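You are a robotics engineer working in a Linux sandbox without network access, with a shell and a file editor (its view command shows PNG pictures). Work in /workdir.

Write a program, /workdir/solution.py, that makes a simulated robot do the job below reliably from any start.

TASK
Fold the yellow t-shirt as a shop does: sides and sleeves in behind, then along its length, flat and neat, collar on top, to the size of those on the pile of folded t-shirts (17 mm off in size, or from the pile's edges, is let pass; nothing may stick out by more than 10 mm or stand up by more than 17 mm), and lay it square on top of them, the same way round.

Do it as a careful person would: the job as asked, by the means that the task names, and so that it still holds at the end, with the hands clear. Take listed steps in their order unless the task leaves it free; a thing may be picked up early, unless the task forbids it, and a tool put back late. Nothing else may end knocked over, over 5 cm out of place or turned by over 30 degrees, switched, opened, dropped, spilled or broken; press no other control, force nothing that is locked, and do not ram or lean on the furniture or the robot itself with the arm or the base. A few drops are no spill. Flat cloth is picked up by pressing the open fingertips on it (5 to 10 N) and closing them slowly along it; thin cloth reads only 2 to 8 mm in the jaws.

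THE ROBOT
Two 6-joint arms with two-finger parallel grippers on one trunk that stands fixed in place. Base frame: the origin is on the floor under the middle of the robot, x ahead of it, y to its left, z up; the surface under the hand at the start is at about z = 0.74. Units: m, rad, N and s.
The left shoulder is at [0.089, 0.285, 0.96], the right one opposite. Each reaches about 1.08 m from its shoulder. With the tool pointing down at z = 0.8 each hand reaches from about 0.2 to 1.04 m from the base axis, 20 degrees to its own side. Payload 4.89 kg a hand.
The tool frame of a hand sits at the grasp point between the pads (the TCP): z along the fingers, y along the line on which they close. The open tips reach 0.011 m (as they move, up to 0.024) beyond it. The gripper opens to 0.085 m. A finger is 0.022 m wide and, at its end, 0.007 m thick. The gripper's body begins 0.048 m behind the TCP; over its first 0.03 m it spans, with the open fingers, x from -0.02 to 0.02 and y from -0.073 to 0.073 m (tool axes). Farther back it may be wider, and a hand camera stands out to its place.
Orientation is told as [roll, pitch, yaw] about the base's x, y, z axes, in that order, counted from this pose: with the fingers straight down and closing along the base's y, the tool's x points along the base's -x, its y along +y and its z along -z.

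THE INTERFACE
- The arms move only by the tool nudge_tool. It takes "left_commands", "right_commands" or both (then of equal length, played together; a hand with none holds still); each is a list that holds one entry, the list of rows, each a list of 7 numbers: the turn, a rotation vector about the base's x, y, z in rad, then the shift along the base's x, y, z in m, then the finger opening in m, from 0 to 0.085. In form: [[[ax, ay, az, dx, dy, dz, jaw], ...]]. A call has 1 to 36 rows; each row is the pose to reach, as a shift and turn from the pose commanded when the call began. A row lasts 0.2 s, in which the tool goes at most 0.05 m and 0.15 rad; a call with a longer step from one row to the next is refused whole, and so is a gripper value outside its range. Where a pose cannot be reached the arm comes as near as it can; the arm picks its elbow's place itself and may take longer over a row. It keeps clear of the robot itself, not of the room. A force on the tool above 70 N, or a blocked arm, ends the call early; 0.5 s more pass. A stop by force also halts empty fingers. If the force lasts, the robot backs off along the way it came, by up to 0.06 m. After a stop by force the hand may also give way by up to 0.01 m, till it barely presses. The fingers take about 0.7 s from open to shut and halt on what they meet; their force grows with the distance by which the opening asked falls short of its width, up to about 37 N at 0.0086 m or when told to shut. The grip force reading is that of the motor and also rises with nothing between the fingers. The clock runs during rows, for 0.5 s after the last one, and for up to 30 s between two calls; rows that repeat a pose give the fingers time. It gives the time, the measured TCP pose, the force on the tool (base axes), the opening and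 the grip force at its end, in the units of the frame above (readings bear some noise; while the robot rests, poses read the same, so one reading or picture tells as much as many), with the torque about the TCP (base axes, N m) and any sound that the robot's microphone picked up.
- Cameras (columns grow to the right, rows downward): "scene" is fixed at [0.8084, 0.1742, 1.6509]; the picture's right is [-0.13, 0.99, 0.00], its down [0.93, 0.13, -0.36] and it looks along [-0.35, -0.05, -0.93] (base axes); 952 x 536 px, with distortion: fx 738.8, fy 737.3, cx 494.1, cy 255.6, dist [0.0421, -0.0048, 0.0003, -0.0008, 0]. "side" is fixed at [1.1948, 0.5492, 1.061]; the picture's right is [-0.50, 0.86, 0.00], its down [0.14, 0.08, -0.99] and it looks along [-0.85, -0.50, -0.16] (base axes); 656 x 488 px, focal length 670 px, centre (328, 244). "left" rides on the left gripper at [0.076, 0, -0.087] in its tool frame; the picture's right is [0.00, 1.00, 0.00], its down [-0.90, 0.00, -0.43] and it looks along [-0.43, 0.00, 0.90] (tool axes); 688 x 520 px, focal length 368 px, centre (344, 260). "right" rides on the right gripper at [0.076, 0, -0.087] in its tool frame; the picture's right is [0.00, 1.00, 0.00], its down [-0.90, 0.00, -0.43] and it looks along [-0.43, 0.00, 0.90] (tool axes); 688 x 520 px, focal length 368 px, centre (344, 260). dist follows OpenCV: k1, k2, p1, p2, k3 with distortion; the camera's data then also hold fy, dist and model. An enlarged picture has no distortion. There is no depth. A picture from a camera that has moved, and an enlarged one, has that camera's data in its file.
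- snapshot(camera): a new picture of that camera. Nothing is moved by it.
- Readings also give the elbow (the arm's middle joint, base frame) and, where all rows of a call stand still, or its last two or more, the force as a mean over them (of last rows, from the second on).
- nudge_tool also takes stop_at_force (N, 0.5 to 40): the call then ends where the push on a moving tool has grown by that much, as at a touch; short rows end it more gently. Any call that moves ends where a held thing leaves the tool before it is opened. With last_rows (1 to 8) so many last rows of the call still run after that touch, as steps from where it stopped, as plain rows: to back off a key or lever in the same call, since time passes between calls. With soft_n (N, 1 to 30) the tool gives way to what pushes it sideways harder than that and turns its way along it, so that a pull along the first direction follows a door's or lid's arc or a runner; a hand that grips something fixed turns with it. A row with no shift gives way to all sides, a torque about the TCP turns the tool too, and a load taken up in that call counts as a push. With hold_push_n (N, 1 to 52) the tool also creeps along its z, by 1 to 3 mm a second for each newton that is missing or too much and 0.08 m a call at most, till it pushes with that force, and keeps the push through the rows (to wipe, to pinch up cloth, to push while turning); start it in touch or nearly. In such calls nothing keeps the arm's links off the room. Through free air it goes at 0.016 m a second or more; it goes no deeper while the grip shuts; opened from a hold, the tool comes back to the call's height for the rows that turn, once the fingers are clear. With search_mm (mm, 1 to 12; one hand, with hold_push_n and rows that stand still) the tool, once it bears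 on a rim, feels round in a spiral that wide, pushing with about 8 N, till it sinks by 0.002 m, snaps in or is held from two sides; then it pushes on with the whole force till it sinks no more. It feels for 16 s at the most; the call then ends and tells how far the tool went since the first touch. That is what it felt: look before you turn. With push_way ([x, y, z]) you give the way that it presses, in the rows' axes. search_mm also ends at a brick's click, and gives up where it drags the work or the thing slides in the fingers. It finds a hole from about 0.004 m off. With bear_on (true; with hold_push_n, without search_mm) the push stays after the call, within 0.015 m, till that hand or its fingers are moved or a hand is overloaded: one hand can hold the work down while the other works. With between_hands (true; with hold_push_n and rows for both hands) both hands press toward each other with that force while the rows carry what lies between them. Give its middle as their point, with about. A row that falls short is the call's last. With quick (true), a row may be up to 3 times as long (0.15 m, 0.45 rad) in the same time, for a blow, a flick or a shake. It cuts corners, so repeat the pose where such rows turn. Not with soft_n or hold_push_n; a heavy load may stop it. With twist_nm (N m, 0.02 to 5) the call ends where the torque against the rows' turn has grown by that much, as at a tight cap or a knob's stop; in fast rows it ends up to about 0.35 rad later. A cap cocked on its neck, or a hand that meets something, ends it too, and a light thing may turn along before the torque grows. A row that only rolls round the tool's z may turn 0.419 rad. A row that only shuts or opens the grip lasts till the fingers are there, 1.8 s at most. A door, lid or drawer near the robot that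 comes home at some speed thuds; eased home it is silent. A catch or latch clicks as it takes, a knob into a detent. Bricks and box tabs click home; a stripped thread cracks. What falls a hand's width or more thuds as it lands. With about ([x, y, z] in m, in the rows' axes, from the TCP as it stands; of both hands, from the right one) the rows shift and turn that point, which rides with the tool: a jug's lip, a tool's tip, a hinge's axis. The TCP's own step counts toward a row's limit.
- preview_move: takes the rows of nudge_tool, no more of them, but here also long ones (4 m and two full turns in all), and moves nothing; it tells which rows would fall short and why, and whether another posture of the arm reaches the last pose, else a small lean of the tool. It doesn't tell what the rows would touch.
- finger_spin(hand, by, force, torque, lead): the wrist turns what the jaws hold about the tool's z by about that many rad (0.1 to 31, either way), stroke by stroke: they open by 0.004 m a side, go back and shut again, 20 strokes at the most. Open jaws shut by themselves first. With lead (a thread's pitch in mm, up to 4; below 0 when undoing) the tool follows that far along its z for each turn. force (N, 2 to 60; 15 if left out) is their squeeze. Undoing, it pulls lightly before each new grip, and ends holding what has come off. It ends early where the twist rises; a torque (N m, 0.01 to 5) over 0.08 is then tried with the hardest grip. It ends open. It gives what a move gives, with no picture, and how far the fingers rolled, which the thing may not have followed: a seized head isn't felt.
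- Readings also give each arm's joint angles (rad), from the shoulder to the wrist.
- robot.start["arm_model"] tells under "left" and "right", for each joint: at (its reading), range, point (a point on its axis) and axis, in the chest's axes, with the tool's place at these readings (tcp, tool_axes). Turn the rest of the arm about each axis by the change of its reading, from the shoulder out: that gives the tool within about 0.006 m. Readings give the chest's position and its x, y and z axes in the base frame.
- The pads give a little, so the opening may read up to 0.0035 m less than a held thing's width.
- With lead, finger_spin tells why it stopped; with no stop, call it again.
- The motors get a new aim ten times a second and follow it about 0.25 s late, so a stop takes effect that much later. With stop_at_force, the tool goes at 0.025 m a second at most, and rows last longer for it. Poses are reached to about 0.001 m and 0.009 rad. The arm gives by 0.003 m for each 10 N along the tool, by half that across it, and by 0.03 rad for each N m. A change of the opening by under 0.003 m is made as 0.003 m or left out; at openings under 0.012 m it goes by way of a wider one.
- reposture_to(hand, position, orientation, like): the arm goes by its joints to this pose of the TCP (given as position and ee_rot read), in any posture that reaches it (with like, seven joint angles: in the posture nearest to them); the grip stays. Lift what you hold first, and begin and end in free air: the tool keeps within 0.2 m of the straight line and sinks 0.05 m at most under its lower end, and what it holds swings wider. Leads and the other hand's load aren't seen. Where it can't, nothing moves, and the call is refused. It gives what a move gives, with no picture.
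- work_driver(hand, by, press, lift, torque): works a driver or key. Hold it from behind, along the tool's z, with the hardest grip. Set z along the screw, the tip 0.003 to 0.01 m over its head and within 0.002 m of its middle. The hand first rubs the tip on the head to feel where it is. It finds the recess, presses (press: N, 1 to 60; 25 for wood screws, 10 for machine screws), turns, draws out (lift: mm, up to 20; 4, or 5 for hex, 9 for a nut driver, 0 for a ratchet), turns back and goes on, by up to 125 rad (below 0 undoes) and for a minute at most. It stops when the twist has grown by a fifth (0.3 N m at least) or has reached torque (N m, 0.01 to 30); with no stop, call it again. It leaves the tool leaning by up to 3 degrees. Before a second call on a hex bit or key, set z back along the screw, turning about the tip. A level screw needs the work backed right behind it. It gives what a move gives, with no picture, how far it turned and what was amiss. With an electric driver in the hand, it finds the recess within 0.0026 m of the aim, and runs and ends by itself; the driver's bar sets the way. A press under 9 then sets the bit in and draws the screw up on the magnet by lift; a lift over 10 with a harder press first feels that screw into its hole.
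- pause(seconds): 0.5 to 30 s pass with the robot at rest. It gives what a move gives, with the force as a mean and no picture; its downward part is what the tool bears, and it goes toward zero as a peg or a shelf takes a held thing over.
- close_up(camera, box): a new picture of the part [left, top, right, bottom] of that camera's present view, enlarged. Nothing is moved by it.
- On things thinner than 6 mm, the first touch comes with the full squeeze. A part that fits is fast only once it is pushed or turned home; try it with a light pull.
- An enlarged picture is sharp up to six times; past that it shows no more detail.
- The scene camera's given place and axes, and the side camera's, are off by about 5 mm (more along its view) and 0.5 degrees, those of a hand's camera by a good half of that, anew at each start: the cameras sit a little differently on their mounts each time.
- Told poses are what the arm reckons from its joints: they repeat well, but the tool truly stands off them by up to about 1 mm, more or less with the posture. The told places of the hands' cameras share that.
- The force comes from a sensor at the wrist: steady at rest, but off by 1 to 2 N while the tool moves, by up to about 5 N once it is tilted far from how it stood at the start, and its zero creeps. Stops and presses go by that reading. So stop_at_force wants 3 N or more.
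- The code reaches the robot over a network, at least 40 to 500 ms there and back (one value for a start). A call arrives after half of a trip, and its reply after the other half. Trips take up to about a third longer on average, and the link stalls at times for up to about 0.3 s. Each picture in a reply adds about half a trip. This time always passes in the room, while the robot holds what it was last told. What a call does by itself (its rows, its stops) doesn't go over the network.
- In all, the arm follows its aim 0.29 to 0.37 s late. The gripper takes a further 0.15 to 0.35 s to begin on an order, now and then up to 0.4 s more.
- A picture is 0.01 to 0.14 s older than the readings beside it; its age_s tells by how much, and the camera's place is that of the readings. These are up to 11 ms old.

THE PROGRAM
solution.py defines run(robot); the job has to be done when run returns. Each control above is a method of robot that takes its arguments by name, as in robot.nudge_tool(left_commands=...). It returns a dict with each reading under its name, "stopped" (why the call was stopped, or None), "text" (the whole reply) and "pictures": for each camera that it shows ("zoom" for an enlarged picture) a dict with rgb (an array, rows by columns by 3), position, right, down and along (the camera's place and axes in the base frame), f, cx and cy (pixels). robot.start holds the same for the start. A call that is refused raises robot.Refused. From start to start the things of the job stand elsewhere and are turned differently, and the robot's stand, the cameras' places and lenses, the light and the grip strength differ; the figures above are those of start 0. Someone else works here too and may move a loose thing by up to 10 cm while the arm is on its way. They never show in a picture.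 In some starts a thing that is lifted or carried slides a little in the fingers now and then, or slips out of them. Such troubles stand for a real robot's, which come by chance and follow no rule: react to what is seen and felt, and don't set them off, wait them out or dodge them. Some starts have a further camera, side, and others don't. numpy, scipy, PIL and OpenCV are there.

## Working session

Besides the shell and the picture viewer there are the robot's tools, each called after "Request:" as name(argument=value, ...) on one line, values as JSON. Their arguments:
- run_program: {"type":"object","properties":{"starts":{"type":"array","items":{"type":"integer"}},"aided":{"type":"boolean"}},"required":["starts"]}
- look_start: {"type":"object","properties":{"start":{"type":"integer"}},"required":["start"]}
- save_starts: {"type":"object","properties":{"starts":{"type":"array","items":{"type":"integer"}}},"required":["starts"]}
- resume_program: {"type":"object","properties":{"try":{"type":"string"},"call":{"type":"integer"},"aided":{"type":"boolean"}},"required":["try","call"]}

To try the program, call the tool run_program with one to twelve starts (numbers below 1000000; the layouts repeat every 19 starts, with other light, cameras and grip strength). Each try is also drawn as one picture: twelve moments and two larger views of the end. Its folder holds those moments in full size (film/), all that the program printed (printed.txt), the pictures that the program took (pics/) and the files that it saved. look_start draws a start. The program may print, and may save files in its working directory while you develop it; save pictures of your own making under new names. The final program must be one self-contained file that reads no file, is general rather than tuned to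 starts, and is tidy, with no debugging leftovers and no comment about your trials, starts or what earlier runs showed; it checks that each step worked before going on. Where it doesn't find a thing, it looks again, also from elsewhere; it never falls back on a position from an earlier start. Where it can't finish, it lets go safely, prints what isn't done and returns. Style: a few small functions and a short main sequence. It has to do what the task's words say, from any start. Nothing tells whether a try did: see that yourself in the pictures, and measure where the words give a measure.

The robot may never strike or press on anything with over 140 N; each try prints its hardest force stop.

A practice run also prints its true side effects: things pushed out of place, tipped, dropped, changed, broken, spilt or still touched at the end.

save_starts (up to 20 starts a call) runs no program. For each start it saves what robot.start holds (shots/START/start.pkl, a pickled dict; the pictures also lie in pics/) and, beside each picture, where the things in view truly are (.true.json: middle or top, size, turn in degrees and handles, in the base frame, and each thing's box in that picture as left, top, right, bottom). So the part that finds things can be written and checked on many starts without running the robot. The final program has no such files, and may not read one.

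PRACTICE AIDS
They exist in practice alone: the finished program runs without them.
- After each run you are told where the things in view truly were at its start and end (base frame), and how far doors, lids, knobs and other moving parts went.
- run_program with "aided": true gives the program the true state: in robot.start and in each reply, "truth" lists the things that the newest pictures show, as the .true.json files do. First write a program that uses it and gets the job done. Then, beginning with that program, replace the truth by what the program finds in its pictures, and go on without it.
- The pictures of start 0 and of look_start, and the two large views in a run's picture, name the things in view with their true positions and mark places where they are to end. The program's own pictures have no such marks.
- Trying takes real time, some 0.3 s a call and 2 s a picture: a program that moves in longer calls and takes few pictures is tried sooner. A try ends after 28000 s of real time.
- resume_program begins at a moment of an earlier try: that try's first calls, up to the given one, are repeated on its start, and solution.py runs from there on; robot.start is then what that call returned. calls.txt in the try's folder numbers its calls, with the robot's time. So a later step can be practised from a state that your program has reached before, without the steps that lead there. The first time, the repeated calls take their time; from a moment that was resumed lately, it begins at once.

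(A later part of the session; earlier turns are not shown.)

```bash
cd /workdir; cat solution.py; sed -n 1,330p main.py
```

```text
import sys,json,pickle; sys.path.insert(0,'/workdir')
from main import *
def run(robot):
    arms=Arms(robot,Table([robot.start['pictures'][c] for c in ('scene','left','right')]))
    pile=see_pile(arms); shirt=see_yellow(arms,0.003)
    pickle.dump(dict(pile=pile,shirt=shirt),open('seen.pkl','wb'))
    look_down_on(arms,pile.centre); r=robot.snapshot(camera='scene')
    json.dump(r.get('truth'),open('truth.json','w'))
"""Spread out a crumpled yellow t-shirt, fold it as a shop does and lay it on the pile.

Places and directions on the table are complex numbers x + iy of the base frame.
A hand's pose is [x, y, height of the shut fingertips over the table, yaw, lean x, lean y, opening].
"""
from contextlib import contextmanager, suppress
from itertools import combinations, permutations, product
from types import SimpleNamespace

import cv2
import numpy as np
from scipy.ndimage import gaussian_filter, gaussian_filter1d, maximum_filter1d
from scipy.spatial import cKDTree
from scipy.spatial.transform import Rotation

HANDS = ("left", "right")
SIDE = {"left": 1, "right": -1}
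OTHER = {"left": "right", "right": "left"}
BASE = {"left": 0.06 + 0.42j, "right": 0.06 - 0.42j}
BASE_Z, TABLE_Z, TABLE_DEPTH = 0.96, 0.74, 0.70
FINGERTIP, OPEN = 0.0245, 0.085
TOOL_DOWN = np.diag([-1.0, 1.0, -1.0])
UP = np.array([0.0, 0.0, 1.0])
SHOULDER_GRIP, SHOULDER_EXTRA, HEM_TAPER, LENGTH_EXTRA, ARCH, EDGE_AHEAD = 0.17, 0.005, 0.015, 0.022, 0.5, 0.03


class Setback(Exception):
    """A step did not work; the shirt has to be looked at anew."""


class Unable(Exception):
    """The job cannot be carried on."""


# ---------------------------------------------------------------- geometry

def unit(z):
    return z / (np.abs(z) + 1e-12)


def dot(a, b):
    return (a * np.conj(b)).real


def length(v):
    return np.linalg.norm(v, axis=-1)


def median(z):
    return complex(np.median(z.real), np.median(z.imag))


def space(z, height=0.0):
    return np.stack(np.broadcast_arrays(np.real(z), np.imag(z), height), -1)


def plane(p):
    return p[..., 0] + 1j * p[..., 1]


def pose(place, height, yaw, lean=0j, jaw=0.0):
    return np.array([place.real, place.imag, height, yaw, np.real(lean), np.imag(lean), jaw])


def moved(q, shift=0j, rise=0.0, jaw=None):
    q = q + pose(complex(shift), rise, 0.0)
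    return q if jaw is None else np.r_[q[:6], jaw]


def tool_frames(poses):
    """TCP positions and tool axes of poses."""
    q = np.atleast_2d(poses)
    turn = Rotation.from_rotvec(space(-1j * plane(q[:, 4:6]))) * Rotation.from_rotvec(q[:, 3:4] * UP)
    axes = turn.as_matrix() @ TOOL_DOWN
    return q[:, :3] + TABLE_Z * UP - FINGERTIP * axes[:, :, 2], axes


def pose_at(hand, tip, axes, jaw):
    """The pose with the fingertips at a point over the table and the tool along given axes."""
    lean = unit(plane(axes[:, 2])) * np.arccos(np.clip(-axes[2, 2], -1, 1))
    ahead = -plane(Rotation.from_rotvec(space(1j * lean)).apply(axes[:, 0]))
    return pose(plane(tip), tip[2], yaw_of(hand, plane(tip), ahead), lean, jaw)


def heading_to(hand, offset):
    """The direction of an arm's plane when its wrist is at an offset from its base."""
    return unit(offset) * np.exp(1j * SIDE[hand] * np.arcsin(np.minimum(1, 0.134 / np.abs(offset))))


def yaw_of(hand, place, ahead):
    """The yaw that turns the side opposite the camera to a direction, within the wrist's range."""
    heading = heading_to(hand, place - BASE[hand])
    return np.angle(heading) + np.angle(ahead / heading)


# ---------------------------------------------------------------- the arms

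HAND_BALLS = np.array([
    (0, 0, 0.005, 0.018), (0, 0.035, -0.04, 0.026), (0, -0.035, -0.04, 0.026), (0, 0.04, -0.07, 0.026),
    (0, -0.04, -0.07, 0.026), (0, 0, -0.105, 0.045), (0, 0, -0.16, 0.045), (0, 0, -0.21, 0.045),
    (0, 0, -0.262, 0.05), (0.08, 0, -0.095, 0.028), (-0.055, 0, -0.10, 0.03)])
RADII = np.r_[HAND_BALLS[:, 3], [0.05] * 4, [0.045] * 5, 0.07, 0.075]
UPPER_ARM, FOREARM, ARM_SPAN = 0.425, 0.392, 0.797


def posture(hand, poses):
    """How far the arm is stretched, its wrist roll, and the centres of balls that cover it."""
    tcp, axes = tool_frames(poses)
    side, base, fingers = SIDE[hand], space(BASE[hand], BASE_Z), axes[:, :, 2]
    wrist = tcp - 0.242 * fingers - base
    heading = heading_to(hand, plane(wrist))
    ahead, across = space(heading), side * space(1j * heading)
    link = side * np.cross(fingers, across)
    link /= length(link)[:, None]
    knuckle = wrist - 0.1 * link
    forearm_end = knuckle + 0.127 * across
    out, high = (forearm_end * ahead).sum(1), forearm_end[:, 2]
    span = np.hypot(out, high)
    lift = np.arctan2(high, out) + np.arccos(
        np.clip((span ** 2 + UPPER_ARM ** 2 - FOREARM ** 2) / (2 * UPPER_ARM * span), -1, 1))
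    elbow = UPPER_ARM * (np.cos(lift)[:, None] * ahead + np.sin(lift)[:, None] * UP)
    arm = [knuckle + 0.03 * link, knuckle - 0.02 * link, (knuckle + forearm_end) / 2, forearm_end + 0.015 * across]
    arm += [forearm_end + t * (elbow - forearm_end) for t in (0.18, 0.36, 0.54, 0.72, 0.88, 1)]
    arm.append(elbow - 0.14 * across)
    balls = np.concatenate([tcp[:, None] + np.einsum("nij,kj->nki", axes, HAND_BALLS[:, :3]),
                            np.stack(arm, 1) + base], 1)
    roll = np.arctan2(-(axes[:, :, 0] * np.cross(link, fingers)).sum(1), -(axes[:, :, 0] * link).sum(1))
    return span, roll, balls


def within_reach(hand, poses, way=None):
    """The poses, leaning away from the shoulder (or a given way) as far as it takes to reach them."""
    poses = np.atleast_2d(poses)
    outward = np.zeros_like(poses)
    outward[:, 4:6] = space(unit(plane(poses) - BASE[hand]) if way is None else way)[..., :2]
    outward[posture(hand, poses)[0] <= ARM_SPAN] = 0
    low, high = np.zeros((len(poses), 1)), np.full((len(poses), 1), 1.2)
    for _ in range(9 if outward.any() else 0):
        middle = (low + high) / 2
        reached = posture(hand, poses + middle * outward)[0][:, None] <= ARM_SPAN
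        low, high = np.where(reached, low, middle), np.where(reached, middle, high)
    return poses + high * outward


def timed(start, paths, speed=0.048, turn=0.14):
    """Rows that take the hands from their start poses through the paths, in step with each other."""
    count = max(len(path) for path in paths.values())
    keys = {h: np.array([start[h], *paths.get(h, [])]) for h in HANDS}
    keys = {h: np.pad(k, ((0, count + 1 - len(k)), (0, 0)), "edge") for h, k in keys.items()}
    fine, limit = {h: [keys[h][:1]] for h in HANDS}, []
    for i, step in enumerate(np.broadcast_to(speed, count)):
        change = {h: keys[h][i + 1] - keys[h][i] for h in HANDS}
        n = 1 + int(max(max(6 * length(d[:3]) / step, 6 * length(d[3:6]) / turn) for d in change.values()))
        for h in HANDS:
            fine[h].append(keys[h][i] + np.arange(1, n + 1)[:, None] / n * change[h])
        limit += [step] * n
    fine = {h: within_reach(h, np.concatenate(fine[h])) for h in HANDS}
    effort = 0
    for h in HANDS:
        tcp, axes = tool_frames(fine[h])
        turns = Rotation.from_matrix(axes[1:] @ axes[:-1].transpose(0, 2, 1)).magnitude()
        effort = np.maximum(effort, np.maximum(length(np.diff(tcp, axis=0)) / limit, turns / turn))
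    clock = np.r_[0, np.cumsum(effort + 1e-9)]
    n = int(np.ceil(clock[-1]))
    ticks = clock[-1] * np.arange(1, n + 1) / n
    return {h: np.stack([np.interp(ticks, clock, column) for column in fine[h].T], 1) for h in HANDS}


def clearance(rows, table):
    """The least room (m) that rows leave between the arms, to the wall and table, and in reach."""
    room, balls = [], {}
    for h in HANDS:
        span, roll, balls[h] = posture(h, rows[h])
        room += [10 * (ARM_SPAN + 0.006 - span.max()), 0.3 * (3.0 - np.abs(roll).max()),
                 (TABLE_DEPTH - table.local(plane(balls[h])).imag - RADII).min(),
                 (balls[h][:, 5:, 2] - RADII[5:]).min() - TABLE_Z + 0.01]
    apart = length(balls["left"][:, :, None] - balls["right"][:, None]) - RADII[:, None] - RADII
    return min(*room, apart.min())


class Arms:
    """Moves the two hands along checked paths and keeps track of where they are."""

    def __init__(self, robot, table):
        self.robot, self.table, self.reading = robot, table, robot.start
        self.pose, self.aim, self.unsure = {}, {}, set()
        for h in HANDS:
            self.take_reading(h)

    def take_reading(self, hand):
        axes = Rotation.from_euler("xyz", self.reading[hand + "_ee_rot"]).as_matrix() @ TOOL_DOWN
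        tip = np.array(self.reading[hand + "_position"]) + FINGERTIP * axes[:, 2] - TABLE_Z * UP
        jaw = self.pose[hand][6] if hand in self.pose else min(OPEN, self.reading[hand + "_gripper_width"])
        self.pose[hand] = self.aim[hand] = pose_at(hand, tip, axes, jaw)

    def room(self, paths, start=None):
        return clearance(timed(start or self.aim, paths), self.table)

    def move(self, paths, speed=0.048, **options):
        """Follows the paths; returns whether a stop that was asked for ended the move."""
        rows = timed(self.aim, paths, speed)
        if clearance(rows, self.table) < min(0.012, clearance(self.pose, self.table) - 0.003):
            raise Setback("no room for a move")
        touched = self.play({h: rows[h] for h in paths}, **options)
        if not touched and not options:
            self.aim.update({h: path[-1] for h, path in paths.items()})
        return touched

    def play(self, rows, **options):
        for first in range(0, len(next(iter(rows.values()))), 36):
            commands = {}
            for h, poses in rows.items():
                part = np.asarray(poses[first:first + 36])
                tcp, axes = tool_frames(np.vstack([self.pose[h], part]))
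                turns = Rotation.from_matrix(axes[1:] @ axes[0].T).as_rotvec()
                commands[h + "_commands"] = [np.c_[turns, tcp[1:] - tcp[0], np.clip(part[:, 6], 0, OPEN)].tolist()]
                self.pose[h] = self.aim[h] = part[-1]
            self.reading = self.robot.nudge_tool(**commands, **options)
            stopped = self.reading["stopped"]
            short = any(length(tool_frames(self.pose[h])[0][0] - self.reading[h + "_position"]) > 0.012 for h in rows)
            for h in rows:
                if stopped or short or "hold_push_n" in options:
                    self.unsure.add(h)
                    self.take_reading(h)
                elif h in self.unsure and self.pose[h][2] > 0.07:
                    self.unsure.remove(h)
                    self.take_reading(h)
            if stopped and "stop_at_force" in options and "as was asked" in stopped:
                return True
            if stopped or short and "hold_push_n" not in options:
                raise Setback(stopped or "a hand fell short of its aim")
        return False

    def holds(self, hand):
        return self.pose[hand][6] == 0 and self.reading[hand + "_gripper_width"] > 0.0007

    def picture(self, camera):
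        return self.robot.snapshot(camera=camera)["pictures"][camera]


# ---------------------------------------------------------------- seeing

def project(picture, points):
    """Pixel places of points in space."""
    d = points - np.asarray(picture["position"])
    depth = np.maximum(d @ np.asarray(picture["along"]), 1e-3)
    x, y = d @ np.asarray(picture["right"]) / depth, d @ np.asarray(picture["down"]) / depth
    if picture.get("dist") is not None:
        k1, k2, p1, p2, k3 = picture["dist"]
        r2 = np.minimum(x * x + y * y, 1.5)
        gain = 1 + k1 * r2 + k2 * r2 ** 2 + k3 * r2 ** 3
        x, y = x * gain + 2 * p1 * x * y + p2 * (r2 + 2 * x * x), y * gain + p1 * (r2 + 2 * y * y) + 2 * p2 * x * y
    columns, rows = picture["f"] * x + picture["cx"], picture.get("fy", picture["f"]) * y + picture["cy"]
    return np.clip(columns, -9, 9999).astype(np.float32), np.clip(rows, -9, 9999).astype(np.float32)


def hsv(rgb):
    return cv2.cvtColor(rgb, cv2.COLOR_RGB2HSV).astype(int).transpose(2, 0, 1)


class Table:
    """The table's corner next to the robot; local places are u + iv, u along its front, v toward the wall."""

    def __init__(self, pictures):
        grid = np.add.outer(np.arange(-0.3, 1.3, 0.005), 1j * np.arange(-1.1, 1.1, 0.005))
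        floor = top = 0
        for picture in pictures:
            hue, saturation, value = hsv(cv2.GaussianBlur(picture["rgb"], (0, 0), 1))
            wood = ((hue < 16) | (hue > 170)) & (saturation > 75) & (value > 25) & (value < 175)
            pale = (saturation < 85) & (value > 95) & ~wood
            pixels = project(picture, space(grid, TABLE_Z))
            floor = np.minimum(1, floor + cv2.remap(wood.astype(np.float32), *pixels, cv2.INTER_LINEAR))
            top = np.minimum(1, top + cv2.remap(pale.astype(np.float32), *pixels, cv2.INTER_LINEAR))
        top = top * (1 - floor)
        edge = (cv2.dilate(floor, np.ones((3, 3))) > 0.5) & (top > 0.5)
        slope = np.gradient(cv2.GaussianBlur(top - floor, (0, 0), 2))
        points, inward = grid[edge], unit(slope[0] + 1j * slope[1])[edge]

        def border(direction):
            votes, bins = np.histogram(dot(points[dot(inward, direction) > 0.9], direction), np.arange(-1.5, 1.5, 0.004))
            votes = np.convolve(votes, [1, 2, 1], "same")
            return np.sqrt(votes.max()), (bins[votes.argmax()] + 0.002) * direction

        self.along = max(np.exp(1j * np.radians(np.arange(-90, 180, 0.5))), key=lambda d: border(d)[0] + border(-1j * d)[0])
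        self.back = -1j * self.along
        self.corner = border(self.along)[1] + border(self.back)[1]

    def place(self, local):
        return self.corner + self.along * np.conj(local)

    def local(self, place):
        return np.conj((place - self.corner) / self.along)


def top_view(pictures, grid, height):
    """What hand pictures show beyond and between the open fingers, as seen from straight above a grid of places."""
    points = space(grid, TABLE_Z + height)
    view, nearest = np.zeros(grid.shape + (3,), np.uint8), np.full(grid.shape, np.inf)
    for picture in pictures:
        columns, rows = project(picture, points)
        high, wide = picture["rgb"].shape[:2]
        beyond = (columns >= 0) & (columns < wide - 1) & (rows >= 0) & (rows < 0.58 * high)
        between = (np.abs(columns - wide / 2) < 0.17 * wide) & (rows >= 0) & (rows < 0.92 * high)
        distance = length(points - picture["position"]) + ~beyond
        better = (beyond | between) & (distance < nearest)
        view[better] = cv2.remap(picture["rgb"], columns, rows, cv2.INTER_LINEAR)[better]
        nearest[better] = distance[better]
    return view


def tints(view):
    """Log ratios red to green (real) and green to blue (imaginary), which shade does not change."""
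    light = np.log(cv2.GaussianBlur(view, (0, 0), 0.8) + 4.0)
    return light[..., 0] - light[..., 1] + 1j * (light[..., 1] - light[..., 2])


def is_yellow(view):
    tint = tints(view)
    return (tint.imag - tint.real > 0.25) & (tint.real > 0.08)


def largest_patch(mask, grid):
    """The largest patch of a mask: its filled area and its outline with outward normals."""
    mask = cv2.morphologyEx(mask.astype(np.uint8), cv2.MORPH_OPEN, np.ones((3, 3)))
    contours = cv2.findContours(mask, cv2.RETR_EXTERNAL, cv2.CHAIN_APPROX_NONE)[0]
    if not contours:
        return None
    contour = max(contours, key=cv2.contourArea)
    filled = cv2.drawContours(np.zeros_like(mask), [contour], 0, 1, -1).astype(bool)
    points = grid[contour[:, 0, 1], contour[:, 0, 0]]
```

```bash
cd /workdir; sed -n 330,660p main.py
```

```text
    points = grid[contour[:, 0, 1], contour[:, 0, 0]]
    smooth = gaussian_filter1d(points, 6, mode="wrap")
    normals = 1j * unit(np.roll(smooth, 1) - np.roll(smooth, -1))
    normals *= np.sign(dot(points - points.mean(), normals).sum())
    return SimpleNamespace(filled=filled, area=filled.sum() * abs(grid[0, 1] - grid[0, 0]) ** 2, centre=grid[filled].mean(),
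                           points=gaussian_filter1d(points, 1.5, mode="wrap"), normals=normals)


# Half the outline of the flat shirt: from between the collar's tips, real part up, imaginary part sideways.
CUFF_TOP, CUFF_BOTTOM, HEM_CORNER = -0.114 + 0.25j, -0.194 + 0.195j, -0.42 + 0.152j
HALF_OUTLINE = [("neck", -0.019), ("neck", -0.0135 + 0.03j), ("shoulder", 0.0515j), ("shoulder", -0.0095 + 0.061j),
                ("shoulder", -0.0235 + 0.089j), ("sleeve", -0.041 + 0.133j), ("sleeve", -0.052 + 0.155j),
                ("cuff", CUFF_TOP), ("armpit", CUFF_BOTTOM), ("side", -0.18 + 0.158j), ("hem", HEM_CORNER),
                (None, HEM_CORNER.real)]


def mirrored(z, side):
    return z.real + 1j * side * np.imag(z)


def make_pattern():
    rows = []
    for (part, a), (_, b) in zip(HALF_OUTLINE, HALF_OUTLINE[1:]):
        n = round(abs(b - a) / 0.004)
        rows += [(mirrored(a + (k + 0.5) / n * (b - a), side), mirrored(-1j * unit(b - a), side), part, side,
                  {"neck": 2.5, "shoulder": 2.0, "side": 0.6, "hem": 0.6}.get(part, 1.0))
                 for k in range(n) for side in (1, -1)]
    return SimpleNamespace(**dict(zip(("points", "normals", "part", "side", "weight"), map(np.array, zip(*rows)))))


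PATTERN = make_pattern()


def settle_pattern(patch, tree, neck, up):
    """Draws the pattern onto the outline; gives its place and how well each of its points is met."""
    for slack in (0.015, 0.01, 0.007, 0.005, 0.004, 0.004, 0.006):
        points, normals = neck + up * PATTERN.points, up * PATTERN.normals
        distance, nearest = tree.query(space(points))
        met = np.exp(-(distance / slack) ** 2 / 2) * (dot(normals, patch.normals[nearest]) > 0.85)
        slopes = np.c_[normals.real, normals.imag, dot(1j * (points - neck), normals)]
        weighted = slopes.T * met * PATTERN.weight
        dx, dy, turn = np.linalg.solve(weighted @ slopes + np.diag([0.1, 0.1, 0.002]),
                                       weighted @ dot(patch.points[nearest] - points, normals))
        neck, up = neck + dx + 1j * dy, up * np.exp(1j * turn)
    return neck, up, met


def fit_pattern(patch):
    """The place of the flat pattern that explains most of a shirt's outline."""
    points, normals, guesses = patch.points[::4], patch.normals[::4], []
    for up in np.exp(1j * np.radians(np.arange(0, 360, 3))):
        i, j = np.nonzero(dot(normals[:, None], up * PATTERN.normals) > 0.95)
        chest = points[i] - up * (PATTERN.points[j] + 0.15) - patch.centre
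        votes = gaussian_filter(np.histogram2d(chest.real, chest.imag, 100, [[-0.25, 0.25]] * 2, weights=PATTERN.weight[j])[0], 1)
        row, column = np.unravel_index(votes.argmax(), votes.shape)
        guesses.append((votes.max(), patch.centre + 0.005 * complex(row - 49.5, column - 49.5) + 0.15 * up, up))
    peaks = [g for k, g in enumerate(guesses) if g[0] >= max(guesses[k - 1][0], guesses[(k + 1) % len(guesses)][0])]
    tree = cKDTree(space(patch.points))
    fits = [settle_pattern(patch, tree, neck, up) for _, neck, up in sorted(peaks, key=lambda g: -g[0])[:12]]
    return max(fits, key=lambda fit: fit[2] @ PATTERN.weight)


def stitching(view, grid, patch):
    """How clearly a line of stitches runs beside each point of the outline."""
    light = np.log(1 + view[..., :2].sum(2).astype(np.float32))
    places = patch.points[:, None] - np.arange(0.001, 0.024, 0.001) * patch.normals[:, None]
    rows, columns = (((places - grid[0, 0]) / (end - grid[0, 0])).real.astype(np.float32) for end in (grid[1, 0], grid[0, 1]))
    band = cv2.remap(light, columns, rows, cv2.INTER_LINEAR)
    valley = np.minimum(np.minimum(band[:, :-6], band[:, 6:]) - band[:, 3:-3], 0.12)
    return gaussian_filter1d(maximum_filter1d(valley, 3, axis=1), 8, axis=0, mode="wrap").max(1)


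class Shirt:
    """The yellow shirt in a view from above; one that was seen before is followed from where it lay."""

    def __init__(self, view, grid, patch, before=None):
        self.points, self.normals, self.centre, self.area = patch.points, patch.normals, patch.centre, patch.area
        self.neck, self.up, self.met = (settle_pattern(patch, cKDTree(space(patch.points)), before.neck, before.up)
                                        if before else fit_pattern(patch))
        self.match, self.stitched = self.met @ PATTERN.weight, stitching(view, grid, patch)
        self.hem_corners = {side: self.points[dot(self.points, self.up * (-1 + 0.8j * side)).argmax()] for side in (1, -1)}
        hue, saturation, value = hsv(view)
        printed = patch.filled & (saturation > 70) & (value > 40) & ((hue < 7) | (hue > 85))
        self.face_up = printed.mean() / patch.filled.mean() * self.area > 2e-4

    def shows(self, part, side=0):
        """How much of a part of the pattern the outline follows, from 0 to 1."""
        return self.met[(PATTERN.part == part) & (PATTERN.side != -side)].mean()

    def lies_flat(self):
        collar = min(self.shows(part, side) for part in ("neck", "shoulder") for side in (1, -1))
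        return collar > 0.6 and self.match > 220 and self.area > 0.127 and abs(self.hem_corners[1] - self.hem_corners[-1]) > 0.24

    def place(self, local, side=1):
        return self.neck + self.up * mirrored(local, side)

    def edge_near(self, place):
        return self.points[np.abs(self.points - place).argmin()]

    def corners(self):
        """The outline's corners as (place, outward normal, merit); sharp and hemmed ones count most."""
        bulge = dot(2 * self.points - np.roll(self.points, 25) - np.roll(self.points, -25), self.normals)
        merit = bulge + np.minimum(0.13, 1.6 * maximum_filter1d(self.stitched, 41, mode="wrap"))
        found = (bulge > 0.008) & (bulge == maximum_filter1d(bulge, 41, mode="wrap"))
        return list(zip(self.points[found], self.normals[found], merit[found]))


class Box:
    """The box round something folded; its own places count up (real) and sideways (imaginary) from its centre."""

    def __init__(self, patch, up):
        for slack in (0.6, 0.4, 0.3):
            slants = [np.angle(patch.normals / (up * edge)) for edge in (1j, -1j, -1)]
            facing = [np.abs(slant) < max(slack, np.sort(np.abs(slant))[20]) for slant in slants]
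            up = up * np.exp(1j * np.dot([0.4, 0.4, 0.2], [slant[chosen].mean() for slant, chosen in zip(slants, facing)]))
        points = patch.points / up
        left, right, bottom = np.median(points.imag[facing[0]]), np.median(points.imag[facing[1]]), np.median(points.real[facing[2]])
        self.up, top = up, points.real.max()
        self.centre = self.up * complex(top + bottom, left + right) / 2
        self.length, self.width, self.points = top - bottom, left - right, patch.points
        self.outline = (patch.points - self.centre) / self.up

    def place(self, local):
        return self.centre + self.up * local

    def edge_toward(self, direction, start=0j):
        """Where a ray from one of its own places leaves the outline."""
        seen = (self.outline - start) / direction
        return self.points[np.where(np.abs(seen.imag) < 0.004, seen.real, -1).argmax()]

    def sticks_out(self):
        return max(np.abs(self.outline.imag).max() - self.width / 2, -self.outline.real.min() - self.length / 2)


# ---------------------------------------------------------------- looking about

def rest_pose(arms, hand):
    """A pose beside the table from which the hand is out of the way."""
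    table = arms.table
    choices = [pose(BASE[hand] + 0.42 * np.exp(1j * a), 0.32, a, jaw=OPEN) for a in SIDE[hand] * np.arange(-0.6, 0.7, 0.1)]
    wall = [TABLE_DEPTH - (table.local(plane(posture(hand, q)[2])).imag + RADII).max() for q in choices]
    return choices[max(k for k, room in enumerate(wall) if room >= min(0.06, max(wall)))]


def detours(start, goals, rest):
    """Ways for both hands from start to goals, from plain ones to ever more devious ones."""
    yield {h: [start[h], goals[h]] for h in HANDS}
    for h in HANDS:
        yield {h: [start[h], goals[h]], OTHER[h]: [start[OTHER[h]], start[OTHER[h]], goals[OTHER[h]]]}
    yield {h: [start[h], rest[h], goals[h]] for h in HANDS}
    chance = np.random.default_rng(0)
    for _ in range(150):
        way = {}
        for h in HANDS:
            aside = [moved(q, 0.08 * (unit(plane(q) - plane(ends[OTHER[h]])) + complex(*chance.normal(size=2))), chance.uniform(0, 0.12))
                     for q, ends in ((start[h], start), (goals[h], goals))]
            way[h] = [aside[0], (*aside, rest[h])[chance.integers(3)], aside[1], goals[h]]
        yield way


def travel(arms, goals, height=0.2):
    """Takes empty hands to poses by a free way; the hand that has no goal goes to rest."""
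    rest = {h: rest_pose(arms, h) for h in HANDS}
    goals = {**rest, **goals}
    raised = {h: moved(arms.aim[h], rise=max(0.0, min(height, goals[h][2]) - arms.aim[h][2])) for h in HANDS}
    enough = min(0.035, clearance(arms.pose, arms.table), arms.room({h: [goals[h]] for h in HANDS}, goals)) - 0.005
    tried = []
    for way in detours(raised, goals, rest):
        tried.append((arms.room(way), way))
        if tried[-1][0] > enough:
            break
    arms.move(max(tried, key=lambda t: t[0])[1])


def nearest_hand(place):
    return min(HANDS, key=lambda h: abs(place - BASE[h]))


def survey(arms, leans):
    """Pictures from above the free end of the table, looking along it."""
    table, pictures = arms.table, []
    for lean in leans:
        travel(arms, {"right": pose(table.place(0.22 + 0.28j), 0.40, np.angle(table.along), lean * table.along, OPEN)})
        pictures.append(arms.picture("right"))
    return pictures


def look_down_on(arms, place, aside=0.0):
    """A picture of a place, from as nearly above it as the nearer hand can get."""
    hand = nearest_hand(place)
    way, leans = unit(place - BASE[hand]), np.arange(-0.19, 0.9, 0.02)
    tips = (0.076 - 0.1115j + 0.46j * np.exp(0.19j)) * np.exp(1j * leans)
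    poses = [pose(place + (tip.real + 1j * aside) * way, tip.imag, np.angle(way), lean * way, OPEN) for lean, tip in zip(leans, tips)]
    travel(arms, {hand: poses[np.maximum(posture(hand, poses)[0], ARM_SPAN - 0.02).argmin()]})
    return arms.picture(hand)


def see_yellow(arms, height):
    """The view, its grid and the yellow patch in it; a small patch is looked at from above it."""
    grid = arms.table.place(np.add.outer(np.arange(1.0, -0.1, -0.001), 1j * np.arange(-0.08, 0.72, 0.001)))
    for leans in ((-0.35, 0.2), (-0.6, 0.0, 0.55)):
        pictures = survey(arms, leans)
        patch = largest_patch(is_yellow(top_view(pictures, grid, height)), grid)
        if patch and patch.area > 0.01:
            if patch.area < 0.06:
                pictures.append(look_down_on(arms, patch.centre))
            view = top_view(pictures, grid, height)
            return view, grid, largest_patch(is_yellow(view), grid)
    raise Unable("the yellow t-shirt is not to be seen")


def see_shirt(arms, before=None):
    return Shirt(*see_yellow(arms, 0.003), before)


def find_pile(arms):
    """Roughly where the pile is, with the tints of its top and of the bare table."""
    grid = arms.table.place(np.add.outer(np.arange(0.1, 1.2, 0.004), 1j * np.arange(0.02, 0.68, 0.004)))
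    in_reach = np.minimum(*(np.abs(grid - BASE[h]) for h in HANDS)) < 1.08
    for lean in (0.55, 0.3, 0.75, 0.0):
        view = top_view(survey(arms, [lean]), grid, 0.03)
        tint, seen = tints(view), view.any(2) & in_reach
        bare = median(tint[seen])
        coloured = seen & (np.abs(tint - bare) > 0.25) & ~is_yellow(view)
        patch = largest_patch(cv2.morphologyEx(coloured.astype(np.uint8), cv2.MORPH_OPEN, np.ones((7, 7))), grid)
        if patch and patch.area > 0.02:
            return patch.centre, median(tint[patch.filled]), bare
    raise Unable("the pile is not to be seen")


def see_pile(arms):
    """The box round the pile's top shirt, its collar up, and the height at which two views of its top agree."""
    centre, colour, bare = find_pile(arms)
    pictures = [look_down_on(arms, centre, aside) for aside in (-0.05, 0.05)]
    grid = centre + np.add.outer(np.arange(-0.22, 0.22, 0.001), 1j * np.arange(-0.22, 0.22, 0.001))
    middle = grid[150:-150, 150:-150]
    height = min(np.arange(0.01, 0.13, 0.002),
                 key=lambda h: np.abs(np.subtract(*(tints(top_view([p], middle, h)) for p in pictures))).mean())
    view = top_view(pictures, grid, height - 0.002)
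    alike, light = np.abs(tints(view) - colour) < 0.5 * abs(bare - colour), view.sum(2)
    patch = alike.any() and largest_patch(alike & (light > 0.55 * np.median(light[alike])), grid)
    if not patch or patch.area < 0.02:
        raise Setback("the pile is not where it was")
    (x, y), sides, angle = cv2.minAreaRect(space(patch.points)[:, :2].astype(np.float32))
    axis = np.exp(1j * np.radians(angle)) * (1 if sides[0] > sides[1] else 1j)
    notch = {up: np.abs(patch.points - complex(x, y) - up * max(sides) / 2).min() for up in (axis, -axis)}
    pile = Box(patch, max(notch, key=notch.get))
    pile.height = height
    return pile


# ---------------------------------------------------------------- gripping

def fingertip_shortfall(opening):
    return FINGERTIP - np.interp(opening, [0, 0.02, 0.04, 0.06, 0.085], [0.0245, 0.0247, 0.023, 0.0193, 0.011])


def strain(hand, places, easy):
    """A cost that grows as places get hard to reach."""
    distance = np.abs(places - BASE[hand])
    return (np.maximum(0, distance - easy) / 0.12) ** 2 + 400 * np.maximum(0, distance - 1.01) + 30 * np.maximum(0, 0.38 - distance)


def easiest(arms, options):
    """Of options (cost, paths, ...), the easiest that has room, if any; a hand without a path rests."""
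    def effort(option):
        return option[0] + sum(strain(h, plane(np.array(p)), 0.7).max() + 0.05 * abs(posture(h, p)[1]).max() for h, p in option[1].items())

    rest = {h: rest_pose(arms, h) for h in HANDS}
    for option in sorted(options, key=effort):
        above = {h: moved(p[0], rise=0.11) for h, p in option[1].items()}
        if arms.room({h: p + [moved(p[-1], rise=0.09)] for h, p in option[1].items()}, {**rest, **above}) > 0.02:
            return option
    return None


def edge_grips(hand, edge, outward, bite, tilt=0j, gap=0.009, slant=0.05):
    """Poses with one open finger just outside an edge of the cloth and one, a little higher, pressing on it.

    Far out the hand leans along its pads, for which it may have to turn a little against the edge.
    """
    opening = bite + gap
    for twist in (0, 0.25, -0.25, 0.5, -0.5):
        closing = outward * np.exp(1j * twist)
        place = edge - (bite - opening / 2) * closing
        pads = 1j * closing * np.sign(dot(1j * closing, place - BASE[hand]))
        q = within_reach(hand, pose(place, 0.0, np.angle(pads), pads * dot(tilt, pads) - slant * closing, opening), pads)[0]
        if length(q[4:6]) < 0.7:
            q[2] = 0.009 * abs(tool_frames(q)[1][0, 2, 0]) + (slant - 0.05) * opening / 2 - fingertip_shortfall(opening) - 0.0005
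            grips = [np.r_[q[:3], yaw_of(hand, place, ahead), q[4:]] for ahead in (pads, -pads)]
            return sorted(grips, key=lambda grip: abs(posture(hand, grip)[1][0]))
    return []


def closing_rows(grip, outward):
    """Poses that shut the fingers along the cloth, the inner finger staying where it is."""
    closing = 1j * np.exp(1j * grip[3])
    inward = -closing * np.sign(dot(closing, outward))
    return [moved(grip, inward * (grip[6] - w) / 2, fingertip_shortfall(grip[6]) - fingertip_shortfall(w), w)
            for w in np.r_[np.linspace(grip[6], 0.013, 5)[1:], 0, 0]]


def pinch(arms, grips, outwards):
    """Presses the open fingertips on the cloth, shuts them and makes sure that they hold it."""
    travel(arms, {h: moved(q, rise=0.11) for h, q in grips.items()})
    arms.move({h: [moved(q, rise=0.008), q] for h, q in grips.items()}, speed=[0.035, 0.005])
    arms.play({h: closing_rows(q, outwards[h]) for h, q in grips.items()})
    if not all(arms.holds(h) for h in grips):
        raise Setback("a pinch came up empty")


def let_go(arms, away):
    """Opens the hands and draws them off the cloth."""
    arms.play({h: [moved(arms.pose[h], rise=0.01 * abs(tool_frames(arms.pose[h])[1][0, 2, 1]), jaw=0.02)] for h in away})
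    ways = [{h: [moved(arms.aim[h], part * shift, 0.008), moved(arms.aim[h], 1.2 * part * shift, 0.09)] for h, shift in away.items()}
            for part in (1, 0.5, 0, -0.5)]
    arms.move(next((way for way in ways if arms.room(way) > 0.015), ways[-1]), speed=[0.02, 0.04])


def put_down(arms):
    """Lowers whatever the hands may hold over the table and lets it go."""
    shut = [h for h in HANDS if arms.pose[h][6] < 0.01]
    high = [h for h in shut if arms.pose[h][2] > 0.1 and arms.holds(h)]
    if high:
        middle = np.mean([arms.table.local(plane(arms.pose[h])) for h in high])
        shift = arms.table.place(complex(*np.clip([middle.real, middle.imag], 0.15, 0.35))) - arms.table.place(middle)
        with suppress(Setback):
            arms.move({h: [moved(arms.aim[h], shift), moved(arms.aim[h], shift, 0.06 - arms.aim[h][2])] for h in high})
    if shut:
        with suppress(Setback):
            let_go(arms, {h: 0j for h in shut})
```

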